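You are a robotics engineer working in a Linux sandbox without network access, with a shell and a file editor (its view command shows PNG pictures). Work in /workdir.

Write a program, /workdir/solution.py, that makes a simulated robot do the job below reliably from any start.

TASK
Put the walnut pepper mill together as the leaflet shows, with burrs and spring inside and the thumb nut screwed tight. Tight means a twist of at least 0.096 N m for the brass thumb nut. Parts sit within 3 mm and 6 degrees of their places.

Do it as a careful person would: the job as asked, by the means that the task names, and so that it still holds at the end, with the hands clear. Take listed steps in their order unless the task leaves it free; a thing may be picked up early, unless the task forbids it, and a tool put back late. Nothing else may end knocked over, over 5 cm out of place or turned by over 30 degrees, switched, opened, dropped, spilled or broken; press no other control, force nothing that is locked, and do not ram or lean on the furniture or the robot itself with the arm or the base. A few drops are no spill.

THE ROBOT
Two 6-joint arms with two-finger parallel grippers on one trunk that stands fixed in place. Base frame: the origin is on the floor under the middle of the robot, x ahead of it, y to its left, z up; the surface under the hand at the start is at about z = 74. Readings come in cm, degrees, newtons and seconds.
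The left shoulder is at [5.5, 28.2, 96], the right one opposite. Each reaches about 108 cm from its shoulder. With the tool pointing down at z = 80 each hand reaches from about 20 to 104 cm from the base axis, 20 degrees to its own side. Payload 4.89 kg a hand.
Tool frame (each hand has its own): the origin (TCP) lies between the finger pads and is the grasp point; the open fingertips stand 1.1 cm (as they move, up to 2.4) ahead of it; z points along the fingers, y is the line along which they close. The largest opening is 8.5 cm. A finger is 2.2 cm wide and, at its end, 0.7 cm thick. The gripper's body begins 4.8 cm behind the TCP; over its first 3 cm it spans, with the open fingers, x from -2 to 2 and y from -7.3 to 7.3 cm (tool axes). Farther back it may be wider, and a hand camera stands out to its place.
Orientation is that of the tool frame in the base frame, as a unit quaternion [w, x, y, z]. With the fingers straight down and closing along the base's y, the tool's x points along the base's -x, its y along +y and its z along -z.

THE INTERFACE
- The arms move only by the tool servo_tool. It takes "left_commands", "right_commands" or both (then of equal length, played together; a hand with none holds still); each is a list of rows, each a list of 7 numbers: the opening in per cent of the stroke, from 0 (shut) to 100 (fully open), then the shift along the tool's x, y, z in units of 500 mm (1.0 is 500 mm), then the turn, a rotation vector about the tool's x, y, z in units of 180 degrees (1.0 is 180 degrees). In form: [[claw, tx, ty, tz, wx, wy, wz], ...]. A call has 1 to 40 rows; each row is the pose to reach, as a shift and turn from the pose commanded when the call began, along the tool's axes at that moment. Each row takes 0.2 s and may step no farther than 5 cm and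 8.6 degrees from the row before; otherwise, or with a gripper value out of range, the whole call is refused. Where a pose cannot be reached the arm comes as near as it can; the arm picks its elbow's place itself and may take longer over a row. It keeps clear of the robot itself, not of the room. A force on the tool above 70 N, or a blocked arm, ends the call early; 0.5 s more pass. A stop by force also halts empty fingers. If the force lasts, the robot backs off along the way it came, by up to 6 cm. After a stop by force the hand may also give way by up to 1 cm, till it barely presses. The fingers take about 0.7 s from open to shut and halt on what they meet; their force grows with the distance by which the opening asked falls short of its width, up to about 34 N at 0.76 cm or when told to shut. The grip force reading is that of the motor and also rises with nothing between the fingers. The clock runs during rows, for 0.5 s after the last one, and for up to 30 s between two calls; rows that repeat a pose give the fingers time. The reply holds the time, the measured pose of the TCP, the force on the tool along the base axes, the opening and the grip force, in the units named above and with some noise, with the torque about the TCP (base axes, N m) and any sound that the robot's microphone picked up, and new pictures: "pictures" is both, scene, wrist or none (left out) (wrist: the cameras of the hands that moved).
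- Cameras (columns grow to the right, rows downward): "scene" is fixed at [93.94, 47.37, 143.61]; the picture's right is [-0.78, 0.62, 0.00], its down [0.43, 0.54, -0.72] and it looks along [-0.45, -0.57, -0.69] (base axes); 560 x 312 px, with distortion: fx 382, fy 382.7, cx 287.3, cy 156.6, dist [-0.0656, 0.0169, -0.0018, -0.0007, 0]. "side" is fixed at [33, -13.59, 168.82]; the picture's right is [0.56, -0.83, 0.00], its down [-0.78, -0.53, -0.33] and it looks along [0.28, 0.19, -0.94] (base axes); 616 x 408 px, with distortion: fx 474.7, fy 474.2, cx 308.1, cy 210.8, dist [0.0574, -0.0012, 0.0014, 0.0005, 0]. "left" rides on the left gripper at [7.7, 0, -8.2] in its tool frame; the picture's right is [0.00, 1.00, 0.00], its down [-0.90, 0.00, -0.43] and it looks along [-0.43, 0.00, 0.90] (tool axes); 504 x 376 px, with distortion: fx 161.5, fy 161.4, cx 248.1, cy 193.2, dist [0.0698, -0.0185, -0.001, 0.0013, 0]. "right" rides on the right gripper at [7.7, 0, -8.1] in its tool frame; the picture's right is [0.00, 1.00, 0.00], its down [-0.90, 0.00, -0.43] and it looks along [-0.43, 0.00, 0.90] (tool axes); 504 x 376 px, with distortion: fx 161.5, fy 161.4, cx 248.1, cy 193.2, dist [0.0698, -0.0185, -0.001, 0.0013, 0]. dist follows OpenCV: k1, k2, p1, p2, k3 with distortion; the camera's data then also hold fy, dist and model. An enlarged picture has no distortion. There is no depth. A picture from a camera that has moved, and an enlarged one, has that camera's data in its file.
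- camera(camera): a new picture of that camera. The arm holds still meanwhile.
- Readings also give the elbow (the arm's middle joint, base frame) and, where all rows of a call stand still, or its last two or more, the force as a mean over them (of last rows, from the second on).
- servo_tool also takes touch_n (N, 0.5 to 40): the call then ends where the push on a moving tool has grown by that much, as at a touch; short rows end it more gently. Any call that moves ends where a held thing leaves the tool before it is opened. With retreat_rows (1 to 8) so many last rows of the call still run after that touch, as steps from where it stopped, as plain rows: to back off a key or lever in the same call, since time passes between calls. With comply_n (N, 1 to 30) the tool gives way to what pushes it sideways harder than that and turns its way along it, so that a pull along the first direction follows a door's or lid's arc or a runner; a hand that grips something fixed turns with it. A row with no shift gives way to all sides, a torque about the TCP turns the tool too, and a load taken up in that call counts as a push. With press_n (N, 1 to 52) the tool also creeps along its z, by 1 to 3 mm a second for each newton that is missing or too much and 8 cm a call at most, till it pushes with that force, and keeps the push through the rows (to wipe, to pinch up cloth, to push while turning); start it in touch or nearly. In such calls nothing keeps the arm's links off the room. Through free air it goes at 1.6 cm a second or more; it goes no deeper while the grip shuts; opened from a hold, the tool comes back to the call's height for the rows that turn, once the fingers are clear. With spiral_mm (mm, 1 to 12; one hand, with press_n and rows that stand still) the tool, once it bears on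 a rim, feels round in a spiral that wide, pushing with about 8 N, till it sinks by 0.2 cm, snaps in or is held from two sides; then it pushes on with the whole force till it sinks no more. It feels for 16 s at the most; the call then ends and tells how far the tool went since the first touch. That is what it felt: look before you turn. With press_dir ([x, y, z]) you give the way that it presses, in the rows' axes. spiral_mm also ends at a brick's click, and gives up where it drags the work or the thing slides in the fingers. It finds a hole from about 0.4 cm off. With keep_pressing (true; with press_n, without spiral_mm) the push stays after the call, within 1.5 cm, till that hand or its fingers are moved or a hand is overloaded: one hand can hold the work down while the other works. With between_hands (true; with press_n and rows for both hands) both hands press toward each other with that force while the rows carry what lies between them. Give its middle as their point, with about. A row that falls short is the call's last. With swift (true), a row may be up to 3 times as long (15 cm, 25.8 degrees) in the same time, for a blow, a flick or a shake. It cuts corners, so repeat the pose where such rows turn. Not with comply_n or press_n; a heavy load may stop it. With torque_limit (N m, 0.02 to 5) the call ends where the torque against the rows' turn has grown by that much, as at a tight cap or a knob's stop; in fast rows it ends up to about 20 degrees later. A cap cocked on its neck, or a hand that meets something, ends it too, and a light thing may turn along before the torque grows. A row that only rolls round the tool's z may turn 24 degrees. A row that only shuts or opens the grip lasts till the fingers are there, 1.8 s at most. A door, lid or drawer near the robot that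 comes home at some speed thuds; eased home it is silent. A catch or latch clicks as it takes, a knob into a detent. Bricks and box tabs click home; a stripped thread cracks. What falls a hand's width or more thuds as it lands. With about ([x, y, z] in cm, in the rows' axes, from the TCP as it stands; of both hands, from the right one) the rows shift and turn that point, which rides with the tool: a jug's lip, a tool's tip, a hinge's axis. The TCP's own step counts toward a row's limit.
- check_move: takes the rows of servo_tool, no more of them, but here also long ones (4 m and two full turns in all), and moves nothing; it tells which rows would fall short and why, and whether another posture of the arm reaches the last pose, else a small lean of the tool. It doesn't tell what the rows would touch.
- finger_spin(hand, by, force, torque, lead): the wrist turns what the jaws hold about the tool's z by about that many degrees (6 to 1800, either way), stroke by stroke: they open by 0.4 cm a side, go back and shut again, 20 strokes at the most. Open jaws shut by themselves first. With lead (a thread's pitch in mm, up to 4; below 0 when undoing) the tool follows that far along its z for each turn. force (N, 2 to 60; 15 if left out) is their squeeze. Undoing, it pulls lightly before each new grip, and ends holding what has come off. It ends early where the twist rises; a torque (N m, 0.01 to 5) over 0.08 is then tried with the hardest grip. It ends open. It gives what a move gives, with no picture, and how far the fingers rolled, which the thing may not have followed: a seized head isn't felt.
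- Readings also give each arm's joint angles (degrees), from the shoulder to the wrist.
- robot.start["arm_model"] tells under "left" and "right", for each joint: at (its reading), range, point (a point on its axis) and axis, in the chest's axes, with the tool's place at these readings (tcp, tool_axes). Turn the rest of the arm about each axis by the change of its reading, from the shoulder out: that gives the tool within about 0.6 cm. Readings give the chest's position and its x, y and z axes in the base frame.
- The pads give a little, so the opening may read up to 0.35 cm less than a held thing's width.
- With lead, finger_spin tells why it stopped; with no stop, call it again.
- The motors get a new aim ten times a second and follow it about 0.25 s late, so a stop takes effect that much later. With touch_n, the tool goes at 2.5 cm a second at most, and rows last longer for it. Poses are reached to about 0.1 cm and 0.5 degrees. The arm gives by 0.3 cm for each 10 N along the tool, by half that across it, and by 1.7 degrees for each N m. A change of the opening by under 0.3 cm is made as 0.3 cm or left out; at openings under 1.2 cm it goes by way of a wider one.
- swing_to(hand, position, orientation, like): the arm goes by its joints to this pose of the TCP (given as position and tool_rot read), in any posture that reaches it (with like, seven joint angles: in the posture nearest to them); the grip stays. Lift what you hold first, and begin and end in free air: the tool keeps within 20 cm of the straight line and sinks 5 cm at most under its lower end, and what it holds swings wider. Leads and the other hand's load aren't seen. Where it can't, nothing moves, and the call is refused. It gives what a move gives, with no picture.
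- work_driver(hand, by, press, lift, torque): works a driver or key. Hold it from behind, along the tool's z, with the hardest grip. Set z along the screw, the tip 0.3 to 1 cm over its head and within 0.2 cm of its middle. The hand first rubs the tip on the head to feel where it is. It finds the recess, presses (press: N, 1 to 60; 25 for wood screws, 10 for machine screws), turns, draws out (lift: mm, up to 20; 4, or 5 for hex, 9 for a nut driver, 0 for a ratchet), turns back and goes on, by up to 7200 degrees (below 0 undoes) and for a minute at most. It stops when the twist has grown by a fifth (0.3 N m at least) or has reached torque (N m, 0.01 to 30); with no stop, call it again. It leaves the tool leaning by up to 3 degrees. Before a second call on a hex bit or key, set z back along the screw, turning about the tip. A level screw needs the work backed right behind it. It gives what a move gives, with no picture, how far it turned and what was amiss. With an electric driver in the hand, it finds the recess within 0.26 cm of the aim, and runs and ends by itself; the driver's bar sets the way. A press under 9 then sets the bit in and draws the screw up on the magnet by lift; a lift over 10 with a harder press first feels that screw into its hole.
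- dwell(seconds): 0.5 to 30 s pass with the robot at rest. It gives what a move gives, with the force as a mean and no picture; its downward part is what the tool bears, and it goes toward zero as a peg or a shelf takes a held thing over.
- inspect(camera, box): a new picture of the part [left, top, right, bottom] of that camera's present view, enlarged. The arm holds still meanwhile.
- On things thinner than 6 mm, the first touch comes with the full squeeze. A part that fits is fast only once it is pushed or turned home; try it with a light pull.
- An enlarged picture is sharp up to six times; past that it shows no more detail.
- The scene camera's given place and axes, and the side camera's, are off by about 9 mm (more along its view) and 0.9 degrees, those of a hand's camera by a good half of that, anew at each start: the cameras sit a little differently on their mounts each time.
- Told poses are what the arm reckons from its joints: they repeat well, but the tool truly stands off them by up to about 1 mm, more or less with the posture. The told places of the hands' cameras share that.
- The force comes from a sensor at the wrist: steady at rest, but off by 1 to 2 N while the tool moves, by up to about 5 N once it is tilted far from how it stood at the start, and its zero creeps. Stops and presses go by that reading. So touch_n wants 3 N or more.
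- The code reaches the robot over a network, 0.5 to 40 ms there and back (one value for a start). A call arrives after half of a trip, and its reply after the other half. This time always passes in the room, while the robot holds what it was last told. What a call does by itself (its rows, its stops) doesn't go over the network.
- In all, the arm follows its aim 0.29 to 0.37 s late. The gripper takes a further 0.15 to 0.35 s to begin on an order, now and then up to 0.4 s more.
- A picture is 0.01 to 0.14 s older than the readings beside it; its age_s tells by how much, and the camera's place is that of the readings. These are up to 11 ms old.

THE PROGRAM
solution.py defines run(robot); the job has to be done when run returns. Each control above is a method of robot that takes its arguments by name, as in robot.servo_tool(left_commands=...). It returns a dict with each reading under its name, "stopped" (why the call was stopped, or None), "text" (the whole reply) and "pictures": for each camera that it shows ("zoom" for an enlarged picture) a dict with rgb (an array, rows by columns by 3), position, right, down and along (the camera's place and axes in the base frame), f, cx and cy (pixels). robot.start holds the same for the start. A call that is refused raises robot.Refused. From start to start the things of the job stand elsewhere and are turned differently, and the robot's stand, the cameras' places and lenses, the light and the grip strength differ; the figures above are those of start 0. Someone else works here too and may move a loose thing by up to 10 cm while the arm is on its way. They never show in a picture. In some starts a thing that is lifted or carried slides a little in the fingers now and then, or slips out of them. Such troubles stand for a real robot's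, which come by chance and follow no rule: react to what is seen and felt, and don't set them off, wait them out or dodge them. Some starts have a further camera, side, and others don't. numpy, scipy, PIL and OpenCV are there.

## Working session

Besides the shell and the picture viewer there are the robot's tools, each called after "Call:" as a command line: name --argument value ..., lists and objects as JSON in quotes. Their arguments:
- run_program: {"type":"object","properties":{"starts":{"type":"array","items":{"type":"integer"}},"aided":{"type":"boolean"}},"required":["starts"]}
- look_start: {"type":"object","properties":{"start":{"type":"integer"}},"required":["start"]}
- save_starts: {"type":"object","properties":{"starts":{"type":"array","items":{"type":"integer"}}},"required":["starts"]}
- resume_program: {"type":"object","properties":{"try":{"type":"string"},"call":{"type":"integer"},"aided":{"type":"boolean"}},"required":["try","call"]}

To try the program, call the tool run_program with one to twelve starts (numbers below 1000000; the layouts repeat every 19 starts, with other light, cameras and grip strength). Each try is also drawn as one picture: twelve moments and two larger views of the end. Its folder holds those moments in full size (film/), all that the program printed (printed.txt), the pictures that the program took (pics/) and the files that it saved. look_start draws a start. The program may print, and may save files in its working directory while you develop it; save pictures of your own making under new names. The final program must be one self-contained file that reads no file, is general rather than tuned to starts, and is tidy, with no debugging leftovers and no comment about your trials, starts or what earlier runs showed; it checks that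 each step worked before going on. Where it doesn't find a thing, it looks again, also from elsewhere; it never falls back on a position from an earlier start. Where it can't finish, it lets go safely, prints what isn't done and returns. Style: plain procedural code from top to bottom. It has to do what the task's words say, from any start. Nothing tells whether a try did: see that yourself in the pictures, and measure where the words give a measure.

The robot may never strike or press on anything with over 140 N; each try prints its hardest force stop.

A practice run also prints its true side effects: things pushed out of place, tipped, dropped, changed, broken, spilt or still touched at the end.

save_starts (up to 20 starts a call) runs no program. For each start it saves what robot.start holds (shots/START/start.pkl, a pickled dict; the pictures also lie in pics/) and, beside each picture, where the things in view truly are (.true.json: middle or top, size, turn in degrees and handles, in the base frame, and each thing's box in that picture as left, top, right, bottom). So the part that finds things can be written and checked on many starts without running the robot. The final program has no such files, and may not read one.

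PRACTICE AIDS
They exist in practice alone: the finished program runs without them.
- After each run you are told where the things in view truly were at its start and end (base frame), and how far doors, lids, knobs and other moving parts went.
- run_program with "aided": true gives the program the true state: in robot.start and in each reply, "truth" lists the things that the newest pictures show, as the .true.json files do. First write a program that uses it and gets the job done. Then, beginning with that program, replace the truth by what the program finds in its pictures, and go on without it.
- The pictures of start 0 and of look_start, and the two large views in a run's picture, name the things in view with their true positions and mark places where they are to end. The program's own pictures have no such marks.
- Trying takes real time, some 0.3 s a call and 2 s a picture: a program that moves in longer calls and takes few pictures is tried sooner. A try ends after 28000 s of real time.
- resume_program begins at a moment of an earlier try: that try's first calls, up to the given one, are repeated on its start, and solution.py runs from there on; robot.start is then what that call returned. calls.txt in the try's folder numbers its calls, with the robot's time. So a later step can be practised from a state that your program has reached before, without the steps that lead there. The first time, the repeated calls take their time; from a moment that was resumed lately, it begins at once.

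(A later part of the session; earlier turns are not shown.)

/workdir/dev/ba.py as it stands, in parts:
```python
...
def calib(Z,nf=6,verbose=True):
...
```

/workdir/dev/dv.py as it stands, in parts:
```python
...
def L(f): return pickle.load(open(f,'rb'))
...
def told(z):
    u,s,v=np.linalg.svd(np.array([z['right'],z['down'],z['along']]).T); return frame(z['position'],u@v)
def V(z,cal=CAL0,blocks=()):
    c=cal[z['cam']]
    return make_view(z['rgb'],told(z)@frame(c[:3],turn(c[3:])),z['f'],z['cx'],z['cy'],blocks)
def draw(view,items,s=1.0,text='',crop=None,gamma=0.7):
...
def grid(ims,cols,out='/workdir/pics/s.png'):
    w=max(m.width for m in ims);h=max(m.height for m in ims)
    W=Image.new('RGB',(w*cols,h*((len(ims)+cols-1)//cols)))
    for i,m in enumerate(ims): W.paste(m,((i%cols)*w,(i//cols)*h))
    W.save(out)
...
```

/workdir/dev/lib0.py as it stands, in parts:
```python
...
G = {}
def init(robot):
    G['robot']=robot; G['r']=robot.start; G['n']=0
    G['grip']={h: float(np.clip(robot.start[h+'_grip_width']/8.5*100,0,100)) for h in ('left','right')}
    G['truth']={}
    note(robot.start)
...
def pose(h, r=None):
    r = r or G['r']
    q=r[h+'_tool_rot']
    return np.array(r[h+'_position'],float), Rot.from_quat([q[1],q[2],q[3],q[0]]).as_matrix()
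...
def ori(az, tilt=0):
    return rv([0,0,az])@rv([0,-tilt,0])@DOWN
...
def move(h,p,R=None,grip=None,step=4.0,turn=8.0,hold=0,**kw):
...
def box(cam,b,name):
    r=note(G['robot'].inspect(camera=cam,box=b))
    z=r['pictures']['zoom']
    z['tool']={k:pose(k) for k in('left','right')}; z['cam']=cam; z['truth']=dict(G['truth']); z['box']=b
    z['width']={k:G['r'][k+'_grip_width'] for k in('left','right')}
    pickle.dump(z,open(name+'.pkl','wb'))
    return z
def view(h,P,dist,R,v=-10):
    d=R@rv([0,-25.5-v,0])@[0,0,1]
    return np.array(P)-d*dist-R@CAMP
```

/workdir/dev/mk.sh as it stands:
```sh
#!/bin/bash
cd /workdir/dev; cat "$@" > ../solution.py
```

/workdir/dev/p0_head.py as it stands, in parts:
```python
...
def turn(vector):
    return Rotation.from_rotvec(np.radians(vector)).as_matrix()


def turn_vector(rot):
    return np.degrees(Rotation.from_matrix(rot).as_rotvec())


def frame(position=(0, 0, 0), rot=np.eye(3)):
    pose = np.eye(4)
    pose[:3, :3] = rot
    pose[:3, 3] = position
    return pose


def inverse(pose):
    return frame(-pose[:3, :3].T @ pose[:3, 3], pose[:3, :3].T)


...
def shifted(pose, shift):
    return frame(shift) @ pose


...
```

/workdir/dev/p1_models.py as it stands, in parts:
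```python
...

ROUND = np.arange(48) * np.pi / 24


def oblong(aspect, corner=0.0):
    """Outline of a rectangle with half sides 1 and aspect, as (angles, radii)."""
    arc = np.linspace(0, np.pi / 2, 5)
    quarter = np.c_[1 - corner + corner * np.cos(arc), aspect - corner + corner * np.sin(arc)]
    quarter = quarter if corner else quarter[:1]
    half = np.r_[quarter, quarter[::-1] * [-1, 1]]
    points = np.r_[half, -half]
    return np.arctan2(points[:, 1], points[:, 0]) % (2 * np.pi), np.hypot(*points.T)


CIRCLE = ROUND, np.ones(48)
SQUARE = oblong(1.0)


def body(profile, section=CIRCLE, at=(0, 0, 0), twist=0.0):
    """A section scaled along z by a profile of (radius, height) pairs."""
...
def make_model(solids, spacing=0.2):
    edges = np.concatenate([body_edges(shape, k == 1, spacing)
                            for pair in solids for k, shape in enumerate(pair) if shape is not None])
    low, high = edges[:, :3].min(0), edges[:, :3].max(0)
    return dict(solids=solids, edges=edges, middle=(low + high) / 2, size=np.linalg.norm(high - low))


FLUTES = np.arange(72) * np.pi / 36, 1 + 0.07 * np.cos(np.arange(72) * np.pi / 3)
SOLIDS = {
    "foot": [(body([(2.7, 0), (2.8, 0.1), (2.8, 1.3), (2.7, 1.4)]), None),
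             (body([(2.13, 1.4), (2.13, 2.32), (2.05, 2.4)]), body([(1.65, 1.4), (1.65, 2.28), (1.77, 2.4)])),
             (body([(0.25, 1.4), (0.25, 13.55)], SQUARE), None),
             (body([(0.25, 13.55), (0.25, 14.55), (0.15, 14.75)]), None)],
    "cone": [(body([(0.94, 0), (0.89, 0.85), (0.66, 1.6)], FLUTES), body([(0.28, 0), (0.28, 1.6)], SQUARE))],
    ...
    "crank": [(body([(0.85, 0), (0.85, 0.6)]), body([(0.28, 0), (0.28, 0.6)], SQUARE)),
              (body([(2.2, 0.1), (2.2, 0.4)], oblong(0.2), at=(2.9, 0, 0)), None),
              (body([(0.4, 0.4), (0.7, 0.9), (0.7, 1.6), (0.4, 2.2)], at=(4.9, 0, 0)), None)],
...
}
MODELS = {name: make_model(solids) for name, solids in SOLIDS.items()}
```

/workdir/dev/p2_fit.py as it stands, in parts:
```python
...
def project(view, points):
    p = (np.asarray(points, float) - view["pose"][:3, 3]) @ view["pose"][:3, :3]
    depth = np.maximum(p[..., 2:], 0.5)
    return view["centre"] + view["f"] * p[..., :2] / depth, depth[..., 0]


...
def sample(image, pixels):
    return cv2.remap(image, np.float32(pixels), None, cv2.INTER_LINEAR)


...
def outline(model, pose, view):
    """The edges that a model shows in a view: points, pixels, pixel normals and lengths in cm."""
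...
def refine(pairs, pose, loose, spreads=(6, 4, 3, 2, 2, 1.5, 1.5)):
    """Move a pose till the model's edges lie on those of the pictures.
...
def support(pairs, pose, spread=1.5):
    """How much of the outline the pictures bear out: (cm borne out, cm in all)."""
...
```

View /workdir/pics/s.png

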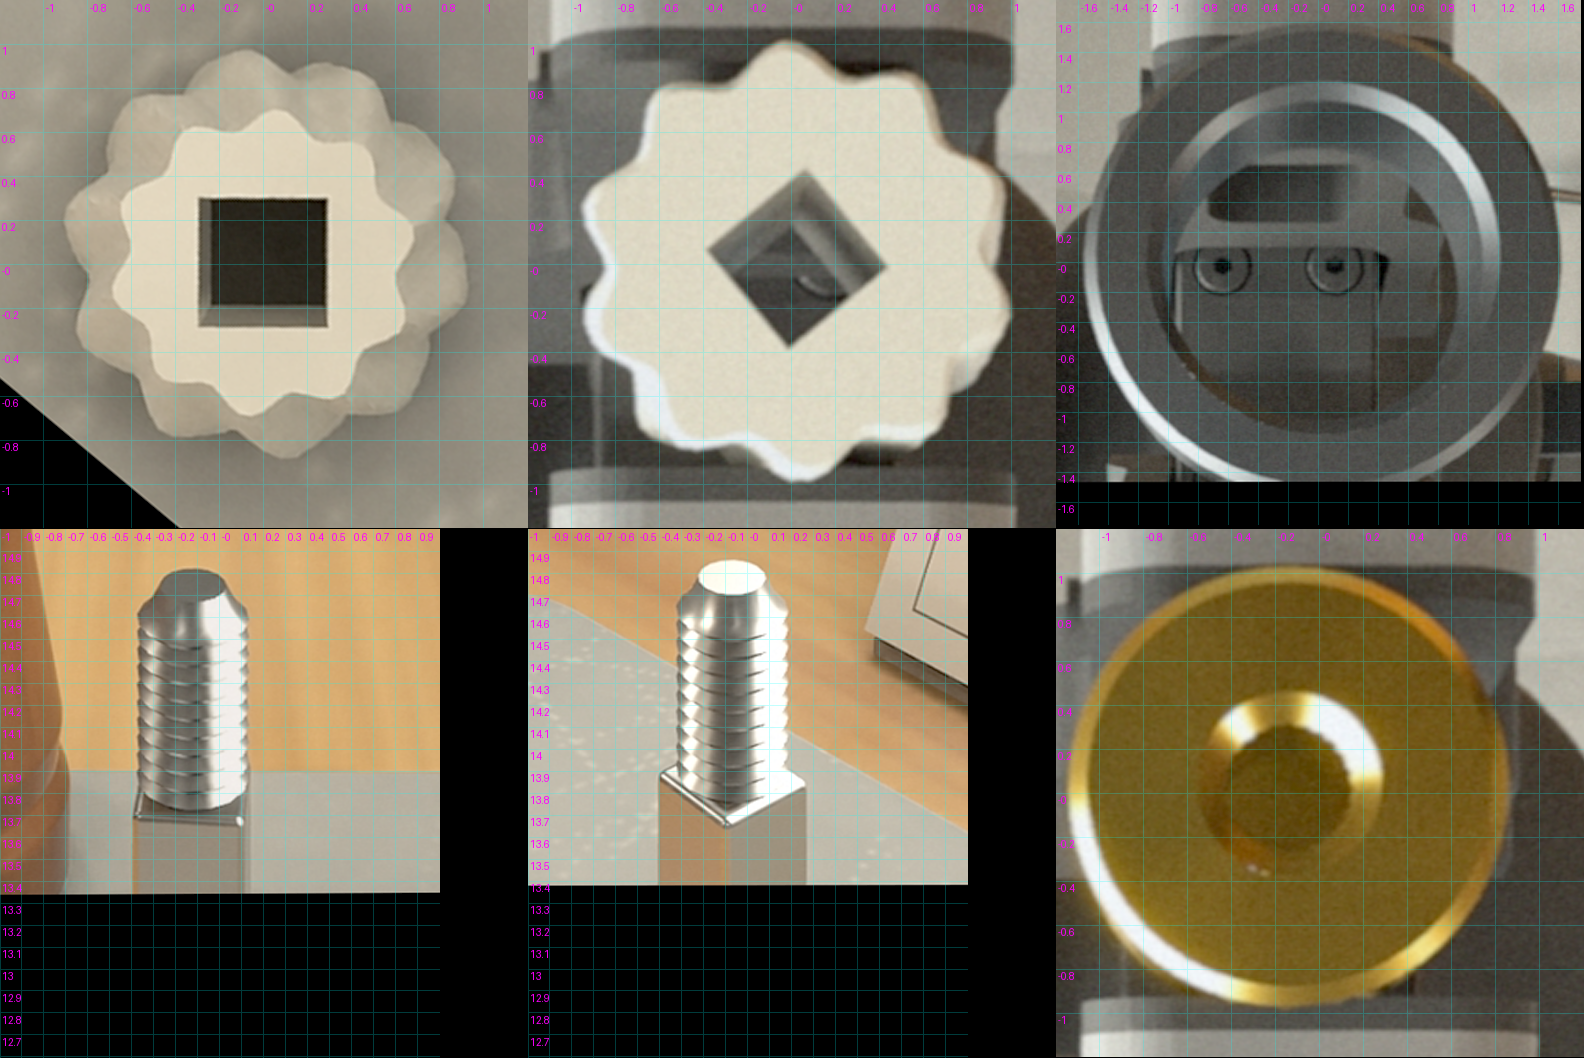

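```bash
cd /workdir/dev
cat > e5.py <<'EOF'
def run(robot):
    init(robot)
    T=G['truth']
    B=np.array(T['grey plastic board']['centre'])
    for h,s in (('left',1),('right',-1)):
        p,R=pose(h)
        box(h,[120,205,230,287],'fin_%s_a'%h)
        box(h,[266,205,376,287],'fin_%s_b'%h)
        box(h,[115,150,381,348],'fin_%s_w'%h)
    for h,o in (('right','left'),('left','right')):
        s=1 if h=='left' else -1
        move(o,[52,-s*50,105],ori(0))
        k=0
        for az,tilt,P,dist in [(0,10,[20,0,4],34),(0,30,[21,-8,8],36),(-45*s,25,[20,8,8],34),(-85*s,30,[20,0,8],36),(40*s,20,[20,0,8],36),(-120*s,10,[18,0,6],34),(0,-5,[18,8,4],32),(-55*s,45,[22,0,10],40),(20*s,40,[22,0,10],40)]:
            R=ori(az,tilt); p=view(h,B+P,dist,R)
            p[2]=max(p[2],100)
            move(h,p,R,hold=2)
            box(h,[147,70,349,221],'cal_%s_%d'%(h,k)); k+=1
        move(h,[B[0]-3,B[1]+s*15,106],ori(0),hold=2)
        for i,x in enumerate([80,192,304]):
            for j,y in enumerate([45,135]):
                box(h,[x-4,y,x+124,y+96],'sur_%s_%d%d'%(h,i,j))
EOF
./mk.sh lib0.py e5.py
```

```text
(no output)
```

Call:
run_program --starts '[0,3,5,7,12,18]' --aided true

```text
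start 0: the program ran to its end; ended at 59 s after 58 calls; force stops 0; side effects: none; picture: runs/007_start0/film.png
truly, at the start (base frame, cm): mill foot middle [61.8, -2.1, 82.6], turned 85.0 degrees; white cone burr middle [59.4, -17.4, 76.0], turned -50.0 degrees; grey ring burr middle [53.1, 5.6, 76.1], turned 170.0 degrees; steel spring middle [64.0, -17.7, 76.4], turned -45.0 degrees; walnut barrel middle [57.3, 18.5, 79.6], turned 161.0 degrees; brass bearing disc middle [75.5, -15.3, 75.7], turned -63.0 degrees; walnut mill head middle [66.0, -25.6, 76.4], turned -66.0 degrees; brass crank middle [49.6, -15.1, 75.1], turned 100.0 degrees; brass thumb nut middle [56.1, -5.4, 76.1], turned -23.0 degrees; grey plastic board middle [65.8, -7.0, 74.6], turned -90.0 degrees; pepper mill leaflet middle [92.7, -5.8, 87.3], turned -92.0 degrees
truly, at the end (base frame, cm): mill foot middle [61.8, -2.1, 82.6], turned 85.0 degrees; white cone burr middle [59.4, -17.4, 76.0], turned -50.0 degrees; grey ring burr middle [53.1, 5.6, 76.1], turned 170.0 degrees; steel spring middle [64.0, -17.7, 76.4], turned -45.0 degrees; walnut barrel middle [57.3, 18.5, 79.6], turned 161.0 degrees; brass bearing disc middle [75.5, -15.3, 75.7], turned -63.0 degrees; walnut mill head middle [66.0, -25.6, 76.4], turned -66.0 degrees; brass crank middle [49.6, -15.1, 75.1], turned 100.0 degrees; brass thumb nut middle [56.1, -5.4, 76.1], turned -23.0 degrees; grey plastic board middle [65.8, -7.0, 74.6], turned -90.0 degrees; pepper mill leaflet middle [92.7, -5.8, 87.3], turned -92.0 degrees
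truly, parts that move: brown gift box right inner wall turns from 90 (shut) to 0 (open) degrees: -0 at the start, -0 to -0 on the way, -0 at the end; brown gift box right wall top turns from 90 (shut) to 0 (open) degrees: -0 at the start, -0 to -0 on the way, -0 at the end; brown gift box right back ear turns from 90 (shut) to 0 (open) degrees: 0 at the start, 0 to 0 on the way, 0 at the end; brown gift box right lid wing turns from 90 (shut) to 0 (open) degrees: 0 at the start, 0 to 0 on the way, 0 at the end; brown gift box right outer wall turns from 90 (shut) to 0 (open) degrees: -0 at the start, -0 to -0 on the way, -0 at the end; brown gift box right front ear turns from 90 (shut) to 0 (open) degrees: -0 at the start, -0 to -0 on the way, -0 at the end

start 3: the program ran to its end; ended at 61 s after 58 calls; force stops 0; side effects: none; picture: runs/007_start3/film.png
truly, at the start (base frame, cm): mill foot middle [61.7, -18.6, 82.6], turned -38.0 degrees; white cone burr middle [60.6, -5.9, 76.0], turned 178.0 degrees; grey ring burr middle [50.6, -13.5, 75.6], turned -123.0 degrees; steel spring middle [76.8, -19.6, 76.4], turned -38.0 degrees; walnut barrel middle [73.6, 13.9, 79.6], turned -13.0 degrees; brass bearing disc middle [71.0, -17.8, 75.7], turned 133.0 degrees; walnut mill head middle [76.8, -9.1, 76.4], turned 102.0 degrees; brass crank middle [54.9, -6.6, 76.3], turned 93.0 degrees; brass thumb nut middle [50.5, -3.0, 74.9], turned 4.0 degrees; grey plastic board middle [65.8, -12.0, 74.6], turned -90.0 degrees
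truly, at the end (base frame, cm): mill foot middle [61.7, -18.6, 82.6], turned -38.0 degrees; white cone burr middle [60.6, -5.9, 76.0], turned 178.0 degrees; grey ring burr middle [50.6, -13.5, 75.6], turned -123.0 degrees; steel spring middle [76.8, -19.6, 76.4], turned -38.0 degrees; walnut barrel middle [73.6, 13.9, 79.6], turned -13.0 degrees; brass bearing disc middle [71.0, -17.8, 75.7], turned 133.0 degrees; walnut mill head middle [76.8, -9.1, 76.4], turned 102.0 degrees; brass crank middle [54.9, -6.6, 76.3], turned 93.0 degrees; brass thumb nut middle [50.5, -3.0, 74.9], turned 4.0 degrees; grey plastic board middle [65.8, -12.0, 74.6], turned -90.0 degrees; pepper mill leaflet middle [92.1, -11.8, 87.3], turned -91.0 degrees
truly, parts that move: brown gift box right inner wall turns from 90 (shut) to 0 (open) degrees: -0 at the start, -0 to -0 on the way, -0 at the end; brown gift box right back ear turns from 90 (shut) to 0 (open) degrees: 0 at the start, 0 to 0 on the way, 0 at the end; brown gift box right wall top turns from 90 (shut) to 0 (open) degrees: -0 at the start, -0 to -0 on the way, -0 at the end; brown gift box right lid wing turns from 90 (shut) to 0 (open) degrees: 0 at the start, 0 to 0 on the way, 0 at the end; brown gift box right outer wall turns from 90 (shut) to 0 (open) degrees: -0 at the start, -0 to -0 on the way, -0 at the end; brown gift box lid turns from 90 (shut) to 0 (open) degrees: -0 at the start, -0 to -0 on the way, -0 at the end

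start 5: the program ran to its end; ended at 61 s after 58 calls; force stops 0; side effects: none; picture: runs/007_start5/film.png
truly, at the start (base frame, cm): mill foot middle [73.9, 13.2, 82.6], turned 138.0 degrees; white cone burr middle [59.0, -7.0, 76.0], turned -144.0 degrees; grey ring burr middle [50.1, -11.0, 74.9], turned -14.0 degrees; steel spring middle [73.3, -4.9, 76.4], turned 161.0 degrees; walnut barrel middle [65.8, 22.9, 79.6], turned 13.0 degrees; brass bearing disc middle [72.9, -28.0, 75.7], turned 5.0 degrees; walnut mill head middle [64.9, -21.7, 76.4], turned -101.0 degrees; brass crank middle [50.1, 7.5, 75.9], turned -163.0 degrees; brass thumb nut middle [48.2, -16.2, 74.9], turned -82.0 degrees; grey plastic board middle [65.8, -3.7, 74.6], turned -90.0 degrees
truly, at the end (base frame, cm): mill foot middle [73.9, 13.2, 82.6], turned 138.0 degrees; white cone burr middle [59.0, -7.0, 76.0], turned -144.0 degrees; grey ring burr middle [50.1, -11.0, 74.9], turned -14.0 degrees; steel spring middle [73.3, -4.9, 76.4], turned 161.0 degrees; walnut barrel middle [65.8, 22.9, 79.6], turned 13.0 degrees; brass bearing disc middle [72.9, -28.0, 75.7], turned 5.0 degrees; walnut mill head middle [64.9, -21.7, 76.4], turned -101.0 degrees; brass crank middle [50.1, 7.5, 75.9], turned -163.0 degrees; brass thumb nut middle [48.2, -16.2, 74.9], turned -82.0 degrees; grey plastic board middle [65.8, -3.7, 74.6], turned -90.0 degrees; pepper mill leaflet middle [92.7, 1.4, 87.3], turned -90.0 degrees
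truly, parts that move: brown gift box right inner wall turns from 90 (shut) to 0 (open) degrees: -0 at the start, -0 to -0 on the way, -0 at the end; brown gift box right wall top turns from 90 (shut) to 0 (open) degrees: -0 at the start, -0 to -0 on the way, -0 at the end; brown gift box right back ear turns from 90 (shut) to 0 (open) degrees: 0 at the start, 0 to 0 on the way, 0 at the end; brown gift box right lid wing turns from 90 (shut) to 0 (open) degrees: 0 at the start, 0 to 0 on the way, 0 at the end; brown gift box right outer wall turns from 90 (shut) to 0 (open) degrees: -0 at the start, -0 to -0 on the way, -0 at the end

start 7: the program ran to its end; ended at 60 s after 58 calls; force stops 0; side effects: none; picture: runs/007_start7/film.png
truly, at the start (base frame, cm): mill foot middle [76.2, 4.6, 82.6], turned 22.0 degrees; white cone burr middle [49.8, -13.1, 74.8], turned -70.0 degrees; grey ring burr middle [58.7, -8.6, 76.1], turned -114.0 degrees; steel spring middle [78.2, -10.8, 76.4], turned 86.0 degrees; walnut barrel middle [59.8, 10.9, 79.6], turned 165.0 degrees; brass bearing disc middle [76.7, -28.6, 75.7], turned -76.0 degrees; walnut mill head middle [71.0, -5.7, 76.4], turned -170.0 degrees; brass crank middle [57.3, -21.7, 76.3], turned 0.0 degrees; brass thumb nut middle [50.1, -0.9, 74.9], turned -71.0 degrees; grey plastic board middle [65.8, -12.0, 74.6], turned -90.0 degrees; pepper mill leaflet middle [91.4, -14.2, 87.3], turned -90.0 degrees
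truly, at the end (base frame, cm): mill foot middle [76.2, 4.6, 82.6], turned 22.0 degrees; white cone burr middle [49.8, -13.1, 74.8], turned -70.0 degrees; grey ring burr middle [58.7, -8.6, 76.1], turned -114.0 degrees; steel spring middle [78.2, -10.8, 76.4], turned 86.0 degrees; walnut barrel middle [59.8, 10.9, 79.6], turned 165.0 degrees; brass bearing disc middle [76.7, -28.6, 75.7], turned -76.0 degrees; walnut mill head middle [71.0, -5.7, 76.4], turned -170.0 degrees; brass crank middle [57.3, -21.7, 76.3], turned 0.0 degrees; brass thumb nut middle [50.1, -0.9, 74.9], turned -71.0 degrees; grey plastic board middle [65.8, -12.0, 74.6], turned -90.0 degrees; pepper mill leaflet middle [91.4, -14.2, 87.3], turned -90.0 degrees
truly, parts that move: brown gift box right inner wall turns from 90 (shut) to 0 (open) degrees: -0 at the start, -0 to -0 on the way, -0 at the end; brown gift box right back ear turns from 90 (shut) to 0 (open) degrees: 0 at the start, 0 to 0 on the way, 0 at the end; brown gift box right wall top turns from 90 (shut) to 0 (open) degrees: -0 at the start, -0 to -0 on the way, -0 at the end; brown gift box right lid wing turns from 90 (shut) to 0 (open) degrees: 0 at the start, 0 to 0 on the way, 0 at the end; brown gift box right outer wall turns from 90 (shut) to 0 (open) degrees: -0 at the start, -0 to -0 on the way, -0 at the end; brown gift box right front ear turns from 90 (shut) to 0 (open) degrees: -0 at the start, -0 to -0 on the way, -0 at the end

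start 12: the program ran to its end; ended at 68 s after 58 calls; force stops 0; side effects: none; picture: runs/007_start12/film.png
truly, at the start (base frame, cm): mill foot middle [57.5, -8.6, 82.6], turned -90.0 degrees; white cone burr middle [47.4, -28.9, 76.0], turned 136.0 degrees; grey ring burr middle [44.7, -3.3, 75.5], turned 88.0 degrees; steel spring middle [71.2, -3.7, 76.4], turned 161.0 degrees; walnut barrel middle [58.7, 14.3, 79.6], turned 51.0 degrees; brass bearing disc middle [66.1, -11.5, 75.7], turned 61.0 degrees; walnut mill head middle [66.7, -36.2, 76.4], turned -144.0 degrees; brass crank middle [50.3, -11.4, 76.3], turned -58.0 degrees; brass thumb nut middle [47.2, 1.4, 76.1], turned -165.0 degrees; grey plastic board middle [61.0, -8.6, 74.6], turned -90.0 degrees; pepper mill leaflet middle [87.5, -5.2, 87.3], turned -91.0 degrees
truly, at the end (base frame, cm): mill foot middle [57.5, -8.6, 82.6], turned -90.0 degrees; white cone burr middle [47.4, -28.9, 76.0], turned 136.0 degrees; grey ring burr middle [44.7, -3.3, 75.5], turned 88.0 degrees; steel spring middle [71.2, -3.7, 76.4], turned 161.0 degrees; walnut barrel middle [58.7, 14.3, 79.6], turned 51.0 degrees; brass bearing disc middle [66.1, -11.5, 75.7], turned 61.0 degrees; walnut mill head middle [66.7, -36.2, 76.4], turned -144.0 degrees; brass crank middle [50.3, -11.4, 76.3], turned -58.0 degrees; brass thumb nut middle [47.2, 1.4, 76.1], turned -165.0 degrees; grey plastic board middle [61.0, -8.6, 74.6], turned -90.0 degrees; pepper mill leaflet middle [87.5, -5.2, 87.3], turned -91.0 degrees
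truly, parts that move: brown gift box right inner wall turns from 90 (shut) to 0 (open) degrees: -0 at the start, -0 to -0 on the way, -0 at the end; brown gift box right lid wing turns from 90 (shut) to 0 (open) degrees: 0 at the start, 0 to 0 on the way, 0 at the end; brown gift box right back ear turns from 90 (shut) to 0 (open) degrees: 0 at the start, 0 to 0 on the way, 0 at the end; brown gift box right wall top turns from 90 (shut) to 0 (open) degrees: -0 at the start, -0 to -0 on the way, -0 at the end; brown gift box right outer wall turns from 90 (shut) to 0 (open) degrees: -0 at the start, -0 to -0 on the way, -0 at the end

start 18: the program ran to its end; ended at 68 s after 58 calls; force stops 0; side effects: none; picture: runs/007_start18/film.png
truly, at the start (base frame, cm): mill foot middle [69.2, 7.9, 82.6], turned -57.0 degrees; white cone burr middle [43.7, 0.1, 74.8], turned -139.0 degrees; grey ring burr middle [55.6, 2.6, 76.1], turned 93.0 degrees; steel spring middle [73.6, -16.1, 76.4], turned -178.0 degrees; walnut barrel middle [40.5, 5.9, 76.7], turned -90.0 degrees; brass bearing disc middle [71.0, -2.3, 75.7], turned 113.0 degrees; walnut mill head middle [65.3, -13.6, 76.4], turned -73.0 degrees; brass crank middle [52.5, -36.6, 75.1], turned 159.0 degrees; brass thumb nut middle [51.9, -11.1, 76.1], turned -32.0 degrees; grey plastic board middle [60.8, -7.0, 74.6], turned -90.0 degrees; pepper mill leaflet middle [87.6, -2.9, 87.3], turned -88.0 degrees
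truly, at the end (base frame, cm): mill foot middle [69.2, 7.9, 82.6], turned -57.0 degrees; white cone burr middle [43.7, 0.1, 74.8], turned -139.0 degrees; grey ring burr middle [55.6, 2.6, 76.1], turned 93.0 degrees; steel spring middle [73.6, -16.1, 76.4], turned -178.0 degrees; walnut barrel middle [40.5, 5.9, 76.7], turned -90.0 degrees; brass bearing disc middle [71.0, -2.3, 75.7], turned 113.0 degrees; walnut mill head middle [65.3, -13.6, 76.4], turned -73.0 degrees; brass crank middle [52.5, -36.6, 75.1], turned 159.0 degrees; brass thumb nut middle [51.9, -11.1, 76.1], turned -32.0 degrees; grey plastic board middle [60.8, -7.0, 74.6], turned -90.0 degrees; pepper mill leaflet middle [87.6, -2.9, 87.3], turned -88.0 degrees
truly, parts that move: brown gift box right inner wall turns from 90 (shut) to 0 (open) degrees: -0 at the start, -0 to -0 on the way, -0 at the end; brown gift box right lid wing turns from 90 (shut) to 0 (open) degrees: 0 at the start, 0 to 0 on the way, 0 at the end; brown gift box right back ear turns from 90 (shut) to 0 (open) degrees: 0 at the start, 0 to 0 on the way, 0 at the end; brown gift box right outer wall turns from 90 (shut) to 0 (open) degrees: -0 at the start, -0 to -0 on the way, -0 at the end; window handle turns from 0 (shut) to 90 (open) degrees: 0 at the start, 0 to 0 on the way, 0 at the end
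```

```bash
cd /workdir/dev; cat > t_fin.py <<'EOF'
from dv import *
import ba
CALS={}
if os.path.exists('cals.pkl'): CALS=L('cals.pkl')
else:
  for s in [0,3,5,7,12,18]:
    CALS[s]={}
    for h in('left','right'):
        Z=[L(f) for f in sorted(glob.glob(f'../runs/007_start{s}/cal_{h}_*.pkl'))]
        CALS[s][h]=ba.calib(Z,verbose=False); print(s,h,CALS[s][h])
  pickle.dump(CALS,open('cals.pkl','wb'))
def pads(tip=1.1,ln=3.75,rub=.12,th=.7,cr=.45,y=4.255,hw=1.1):
    arc=np.linspace(0,np.pi/2,6)
    q=np.c_[hw-cr+cr*np.cos(arc),ln/2-cr+cr*np.sin(arc)]
    pts=np.r_[q,q[::-1]*[-1,1],[[-hw,-ln/2],[hw,-ln/2]]]
    sec=(np.arctan2(pts[:,1],pts[:,0])%(2*np.pi),np.hypot(*pts.T))
    S=[]
    for a,b in((y,y+rub),(y+rub,y+th),(-y-rub,-y),(-y-th,-y-rub)):
        S.append((body([(1,a),(1,b)],sec,at=(0,tip-ln/2,0)),None))
    return make_model(S,.1)
PADF=frame(rot=np.array([[1.,0,0],[0,0,-1],[0,1,0]]))
if __name__=='__main__':
  M=pads(); ims=[]
  for s,h in[(0,'right'),(3,'left'),(7,'right')]:
    for k in'ab':
        z=L(f'../runs/007_start{s}/fin_{h}_{k}.pkl'); v=V(z,CALS[s]); p,R=z['tool'][h]
        ims.append(draw(v,[(M,frame(p,R)@PADF)],1.3,gamma=.5))
  grid(ims,3)
EOF
python3 t_fin.py
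```

```text
0 left [-0.587 -0.036  0.746 -0.581  0.298 -0.231]
0 right [ 0.183  0.459  0.219  0.019 -0.13  -0.341]
3 left [ 0.628 -0.287 -0.179  0.024 -0.136  0.441]
3 right [ 0.43   0.378 -0.458  0.031 -0.029  0.059]
5 left [-0.341  0.194 -0.786  0.334  0.633 -0.003]
5 right [0.113 0.5   0.951 0.301 0.137 0.431]
7 left [-0.041 -0.327 -0.168  0.227  0.622 -0.073]
7 right [-0.287 -0.033  0.514 -0.646  0.437 -0.515]
12 left [ 0.011  0.179 -0.939 -0.215 -0.44   0.021]
12 right [ 0.444  0.18  -0.227 -0.179  0.391 -0.277]
18 left [-0.023  0.159  0.294 -0.157  0.481  0.247]
18 right [-0.078  0.157  0.028 -0.37   0.634 -0.549]
```

View /workdir/pics/s.png

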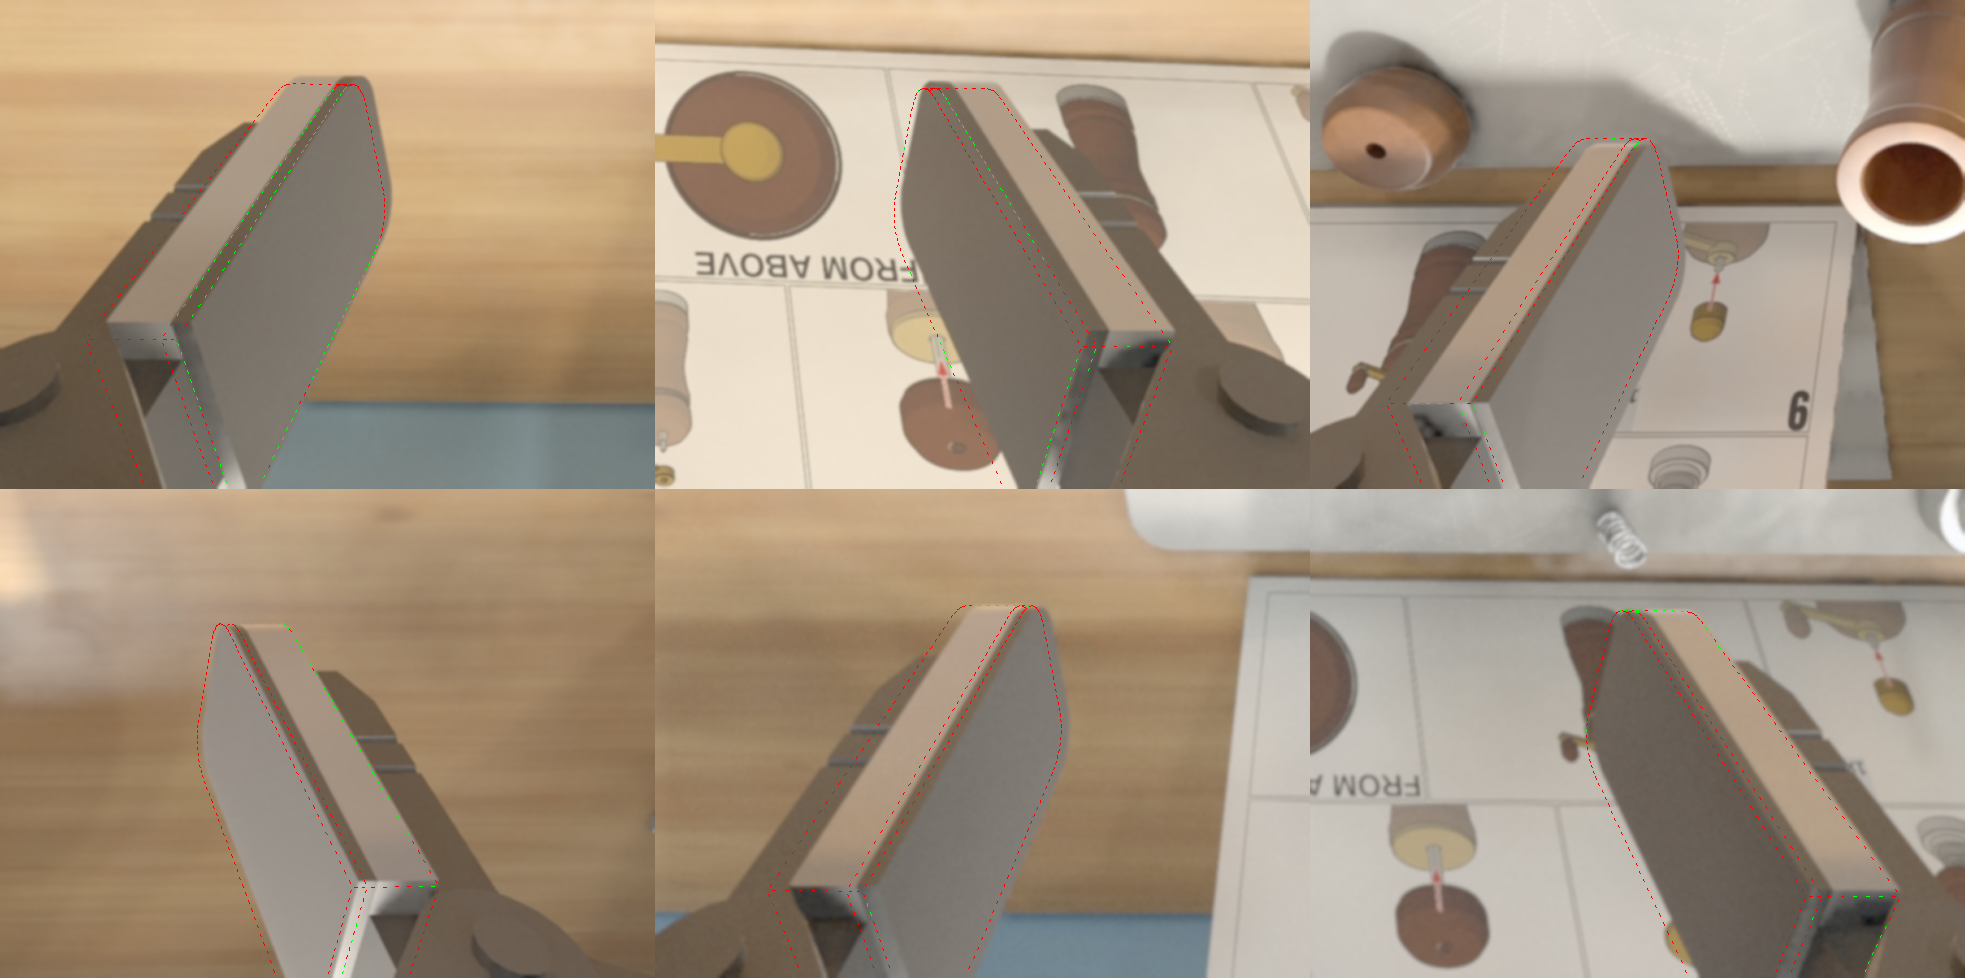

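```bash
cd /workdir/dev; cat > t_fin2.py <<'EOF'
from t_fin import *
from scipy.optimize import minimize
D=[]
for s in CALS:
  for h in('left','right'):
    Z=[L(f'../runs/007_start{s}/fin_{h}_{k}.pkl') for k in 'ab']
    p,R=Z[0]['tool'][h]
    D.append([s,h,[V(z,CALS[s]) for z in Z],frame(p,R),frame(p,R)@PADF,Z])
LO=[.5,.5,.5,2,2,2]
def ev(x,spreads=(2,1.5,1.5),keep=False):
    M=pads(1.1,*x); tot=0
    for d in D:
        pr=[(M,v) for v in d[2]]; T=refine(pr,d[4],LO,spreads)
        if keep: d[4]=T
        tot+=support(pr,T,1.2)[0]
    return tot/len(D)
x=np.array([3.75,.12,.7,.45,4.255])
print(ev(x,(12,10,8,6,6,4,4,3,3,2,2,2),True))
for rep in range(4):
  for i,st in enumerate([.04,.02,.03,.05,.03]):
    vals=[ev(x+np.eye(5)[i]*st*k/(1+rep/2)) for k in(-2,-1,0,1,2)]
    x=x+np.eye(5)[i]*st*(np.argmax(vals)-2)/(1+rep/2)
  print(x,ev(x,(4,3,3,2,2,2,1.5,1.5),True),flush=True)
E=[]
for d in D:
    e=inverse(d[3])@d[4]@inverse(PADF); E.append(np.r_[e[:3,3],turn_vector(e[:3,:3])]); print(d[0],d[1],E[-1])
print(np.mean(E,0),np.std(E,0))
M=pads(1.1,*x)
grid([draw(v,[(M,d[4])],1.0,gamma=.5) for d in D[:4] for v in d[2]],4)
EOF
time python3 t_fin2.py
```

```text
20.661203220649508
[3.75  0.16  0.67  0.5   4.285] 36.43455547497364
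[3.75  0.16  0.67  0.467 4.285] 36.48471572581573
[3.75  0.16  0.67  0.492 4.285] 36.50025756496528
[3.766 0.16  0.67  0.492 4.297] 36.620929160931745
0 left [ 0.036  0.042  0.067  0.121 -0.292  0.075]
0 right [ 0.019  0.079  0.16   0.062 -0.071  0.154]
3 left [-0.123  0.073  0.133  0.257 -0.266 -0.122]
3 right [-0.123  0.025  0.122  0.114 -0.059  0.141]
5 left [-0.026 -0.105  0.012 -0.032 -0.018  0.052]
5 right [ 0.036  0.006  0.153  0.021 -0.111  0.239]
7 left [-0.089 -0.116  0.339 -0.255  0.166 -0.156]
7 right [-0.074  0.077  0.125 -0.1   -0.021 -0.185]
12 left [ 0.016  0.071  0.121  0.205 -0.134  0.001]
12 right [-0.054 -0.087  0.167 -0.126 -0.11  -0.021]
18 left [-0.105  0.019  0.064  0.025 -0.168  0.154]
18 right [-0.048  0.054  0.123 -0.11  -0.015 -0.105]
[-0.045  0.012  0.132  0.015 -0.091  0.019] [0.058 0.07  0.076 0.142 0.117 0.134]
real	0m43.057s
user	0m41.975s
sys	0m0.179s
```

View /workdir/pics/s.png

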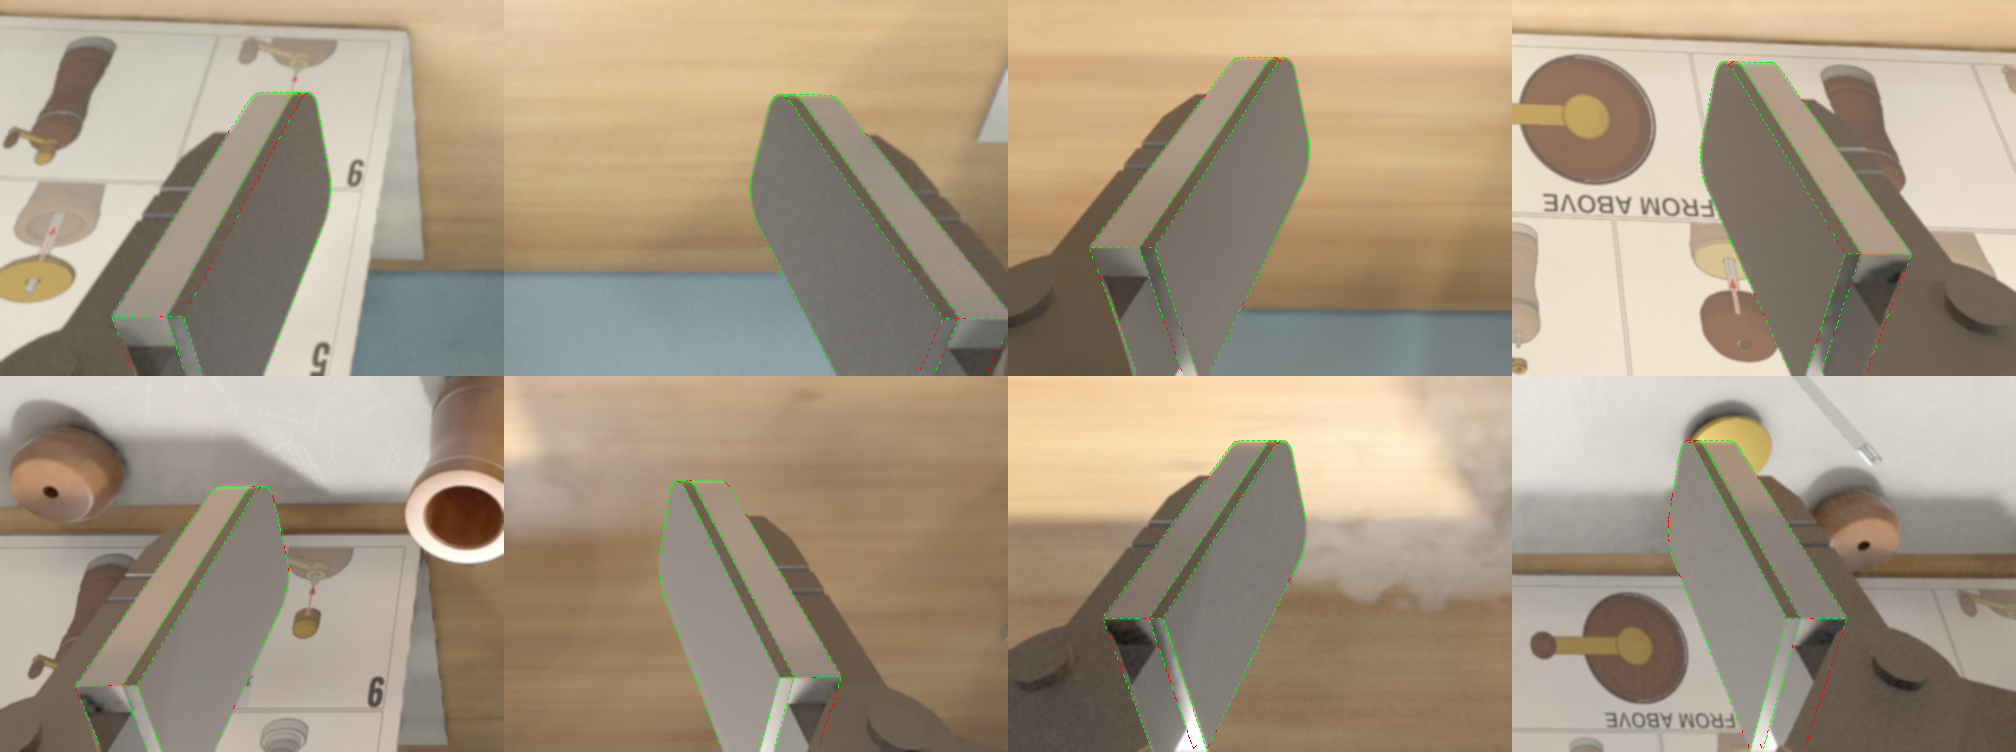

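```bash
cd /workdir/dev; cat >> p2_fit.py <<'EOF'
def edge_field(view, blur):
    """The picture's thinned edges as doubled directions, smeared over blur pixels."""
    blur = round(1.3 ** round(np.log(max(blur, 0.9)) / np.log(1.3)), 2)
    maps = view["maps"]
    if 0 not in maps:
        xx, xy, yy = np.moveaxis(view["tensor"], 2, 0)
        total = xx + yy
        across = 0.5 * np.arctan2(2 * xy, xx - yy)
        step = np.dstack([np.cos(across), np.sin(across)])
        here = np.dstack(np.meshgrid(np.arange(xx.shape[1]), np.arange(xx.shape[0])))
        thin = (total >= sample(total, here + step)) & (total > sample(total, here - step))
        strong = thin * total / (total + view["floor"] ** 2) ** 2
        maps[0] = np.float32(np.dstack([(xx - yy) * strong, 2 * xy * strong]))
    if blur not in maps:
        field = cv2.GaussianBlur(maps[0], (0, 0), blur) * np.float32(2.5 * blur)
        maps[blur] = field / np.maximum(np.linalg.norm(field, axis=2, keepdims=True), 1)
    return maps[blur]


def scan(pairs, pose, shifts, step, count=120):
    """The outline's match at each of many shifts of a pose: (cm borne out for each, cm in all)."""
    found, total = np.zeros(len(shifts)), 1e-6
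    for model, view in pairs:
        points, _, normals, length = outline(model, pose, view)
        if len(points) < 3:
            continue
        pick = np.searchsorted(np.cumsum(length), (np.arange(count) + 0.5) / count * length.sum())
        nx, ny = np.float32(normals[pick].T)
        rot, eye = view["pose"][:3, :3], view["pose"][:3, 3]
        local, moves = np.float32((points[pick] - eye) @ rot), np.float32(shifts @ rot)
        field = edge_field(view, 0.55 * step * view["f"] / local[:, 2].mean())
        for first in range(0, len(shifts), 8000):
            x, y, z = (moves[first:first + 8000, k, None] + local[:, k] for k in range(3))
            seen = cv2.remap(field, x / z * np.float32(view["f"]) + np.float32(view["centre"][0]),
                             y / z * np.float32(view["f"]) + np.float32(view["centre"][1]), cv2.INTER_LINEAR)
            found[first:first + 8000] += (seen[..., 0] @ (nx * nx - ny * ny) + seen[..., 1] @ (2 * nx * ny)) \
                * length.sum() / count
        total += length.sum()
    return found, total


def lattice(reach, step):
    axes = [np.arange(-int(r / step), int(r / step) + 1) * step for r in reach]
    return np.stack(np.meshgrid(*axes, indexing="ij"), -1).reshape(-1, 3)


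def settle(pairs, poses, shifts, step, loose, keep=4):
    """The best fit from several starting poses, each tried at all shifts: (pose, share borne out)."""
    starts = []
    for pose in poses:
        found, total = scan(pairs, pose, shifts, step)
        starts.append((found.max() - 0.2 * total, shifted(pose, shifts[found.argmax()])))
    fits = []
    for _, pose in sorted(starts, key=lambda s: -s[0])[:keep]:
        pose = refine(pairs, pose, loose)
        found, total = support(pairs, pose)
        fits.append((found - 0.3 * total, pose, found / total))
    return max(fits, key=lambda s: s[0])[1:]


EOF
python3 - <<'EOF'
import re
s=open('p1_models.py').read()
s=s.replace('''def oblong(aspect, corner=0.0):
    """Outline of a rectangle with half sides 1 and aspect, as (angles, radii)."""
    arc = np.linspace(0, np.pi / 2, 5)
    quarter = np.c_[1 - corner + corner * np.cos(arc), aspect - corner + corner * np.sin(arc)]
    quarter = quarter if corner else quarter[:1]
    half = np.r_[quarter, quarter[::-1] * [-1, 1]]
    points = np.r_[half, -half]
    return np.arctan2(points[:, 1], points[:, 0]) % (2 * np.pi), np.hypot(*points.T)


CIRCLE = ROUND, np.ones(48)
SQUARE = oblong(1.0)
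''','''def oblong(x, y, corners=(0.0, 0.0)):
    """A rectangle with these half sides as (angles, radii); corners rounds its two ends in y."""
    points = []
    for k, (sx, sy) in enumerate(((1, 1), (-1, 1), (-1, -1), (1, -1))):
        r = corners[k // 2]
        arc = (k + np.linspace(0, 1, 6 if r else 1)) * np.pi / 2
        points += list(np.c_[sx * (x - r) + r * np.cos(arc), sy * (y - r) + r * np.sin(arc)])
    x, y = np.transpose(points)
    return np.arctan2(y, x) % (2 * np.pi), np.hypot(x, y)


CIRCLE = np.arange(48) * np.pi / 24, np.ones(48)
SQUARE = oblong(1, 1)
''').replace("ROUND = np.arange(48) * np.pi / 24\n\n\n","")
s=s.replace("FLUTES = np.arange(72) * np.pi / 36, 1 + 0.07 * np.cos(np.arange(72) * np.pi / 3)","FLUTES = np.arange(60) * np.pi / 30, 1 + 0.07 * np.cos(np.arange(60) * np.pi / 3)")
s=s.replace("body([(2.2, 0.1), (2.2, 0.4)], oblong(0.2), at","body([(1, 0.1), (1, 0.4)], oblong(2.2, 0.45), at")
s=s.replace('''MODELS = {name: make_model(solids) for name, solids in SOLIDS.items()}
''','''MODELS = {name: make_model(solids) for name, solids in SOLIDS.items()}
PAD = oblong(1.095, 1.875, (0.49, 0))
PADS = make_model([(body([(1, a), (1, b)], PAD, at=(0, -0.72, 0)), None)
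                   for a, b in ((4.27, 4.43), (4.43, 4.935), (-4.43, -4.27), (-4.935, -4.43))], 0.1)
PADS_IN_TOOL = frame(rot=turn([90, 0, 0]))
''')
open('p1_models.py','w').write(s)
EOF
cat > t_cal.py <<'EOF'
from dv import *
CALS=L('cals.pkl')
ZERO={'left':np.zeros(6),'right':np.zeros(6)}
FC={}
E=[]
for s in CALS:
  FC[s]={}
  for h in('left','right'):
    Z=[L(f'../runs/007_start{s}/fin_{h}_{k}.pkl') for k in 'ab']
    p,R=Z[0]['tool'][h]; tool=frame(p,R); t=time.time()
    pr=[(PADS,V(z,ZERO)) for z in Z]
    T,q=settle(pr,[tool@PADS_IN_TOOL],lattice([1.5]*3,.12),.12,[.5]*3+[2]*3)
    T=refine(pr,T,[.5]*3+[2]*3)
    C=told(Z[0]); corr=inverse(C)@tool@PADS_IN_TOOL@inverse(T)@C
    FC[s][h]=np.r_[corr[:3,3],turn_vector(corr[:3,:3])]
    E.append(FC[s][h]-CALS[s][h])
    print(s,h,'%.2f'%q,FC[s][h],E[-1],'%.1f'%(time.time()-t), (inverse(tool)@C)[:3,3])
print(np.mean(E,0))
pickle.dump(FC,open('fcals.pkl','wb'))
ims=[]
for s in CALS:
  for h in('left','right'):
    Z=[L(f) for f in sorted(glob.glob(f'../runs/007_start{s}/sur_{h}_*.pkl'))]
    B=np.array(Z[0]['truth']['grey plastic board']['centre'])
    X,Y=np.meshgrid(np.arange(18,-28,-.1),np.arange(38,-38,-.1),indexing='ij'); P=np.dstack([X+B[0],Y+B[1],0*X+75.2])
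    im=np.zeros(X.shape+(3,),np.uint8)
    for z in Z:
        v=V(z,FC[s]); u=project(v,P)[0]; ok=(u>0).all(2)&(u<[503,375]).all(2)
        im[ok]=sample(z['rgb'],u)[ok]
    if h=='left' or s in(7,18): ims.append(Image.fromarray(im).resize((665,402)))
grid(ims,3)
EOF
python3 t_cal.py
```

```text
0 left 0.83 [-0.651  0.076  0.794 -0.261  0.436 -0.245] [-0.063  0.112  0.049  0.32   0.138 -0.013] 0.2 [ 7.67  0.04 -8.11]
0 right 0.84 [ 0.076  0.555  0.192  0.114 -0.012 -0.452] [-0.107  0.096 -0.027  0.094  0.118 -0.111] 0.2 [ 7.71   0.044 -8.09 ]
3 left 0.91 [ 0.531 -0.286 -0.254  0.311  0.046  0.663] [-0.097  0.001 -0.076  0.287  0.182  0.222] 0.2 [ 7.634 -0.002 -8.155]
3 right 0.80 [ 0.366  0.328 -0.509  0.108  0.136 -0.014] [-0.064 -0.05  -0.05   0.077  0.166 -0.073] 0.2 [ 7.654  0.029 -8.075]
5 left 0.79 [-0.233  0.179 -0.692  0.378  0.615 -0.055] [ 0.108 -0.015  0.095  0.045 -0.018 -0.052] 0.2 [ 7.68  -0.059 -8.13 ]
5 right 0.88 [0.076 0.611 0.932 0.426 0.256 0.224] [-0.037  0.111 -0.019  0.126  0.119 -0.207] 0.2 [ 7.66  -0.005 -8.09 ]
7 left 0.84 [ 0.133 -0.291 -0.385  0.087  0.328 -0.04 ] [ 0.174  0.036 -0.217 -0.14  -0.294  0.032] 0.2 [ 7.65  -0.005 -8.11 ]
7 right 0.83 [-0.324 -0.046  0.479 -0.619  0.266 -0.389] [-0.037 -0.012 -0.035  0.027 -0.171  0.125] 0.2 [ 7.65  0.01 -8.11]
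12 left 0.79 [-0.093  0.27  -0.929 -0.066 -0.254  0.106] [-0.104  0.091  0.01   0.149  0.186  0.085] 0.2 [ 7.75  0.03 -8.13]
12 right 0.85 [ 0.548  0.222 -0.291 -0.05   0.274 -0.315] [ 0.104  0.042 -0.064  0.129 -0.117 -0.038] 0.2 [ 7.7   -0.055 -8.06 ]
18 left 0.90 [-0.065  0.122  0.294  0.036  0.57   0.121] [-0.042 -0.037 -0.001  0.193  0.088 -0.126] 0.2 [ 7.67  0.   -8.15]
18 right 0.87 [-0.102  0.167  0.009 -0.341  0.491 -0.504] [-0.024  0.01  -0.019  0.03  -0.144  0.046] 0.2 [ 7.72  0.   -8.09]
[-0.016  0.032 -0.029  0.111  0.021 -0.009]
```

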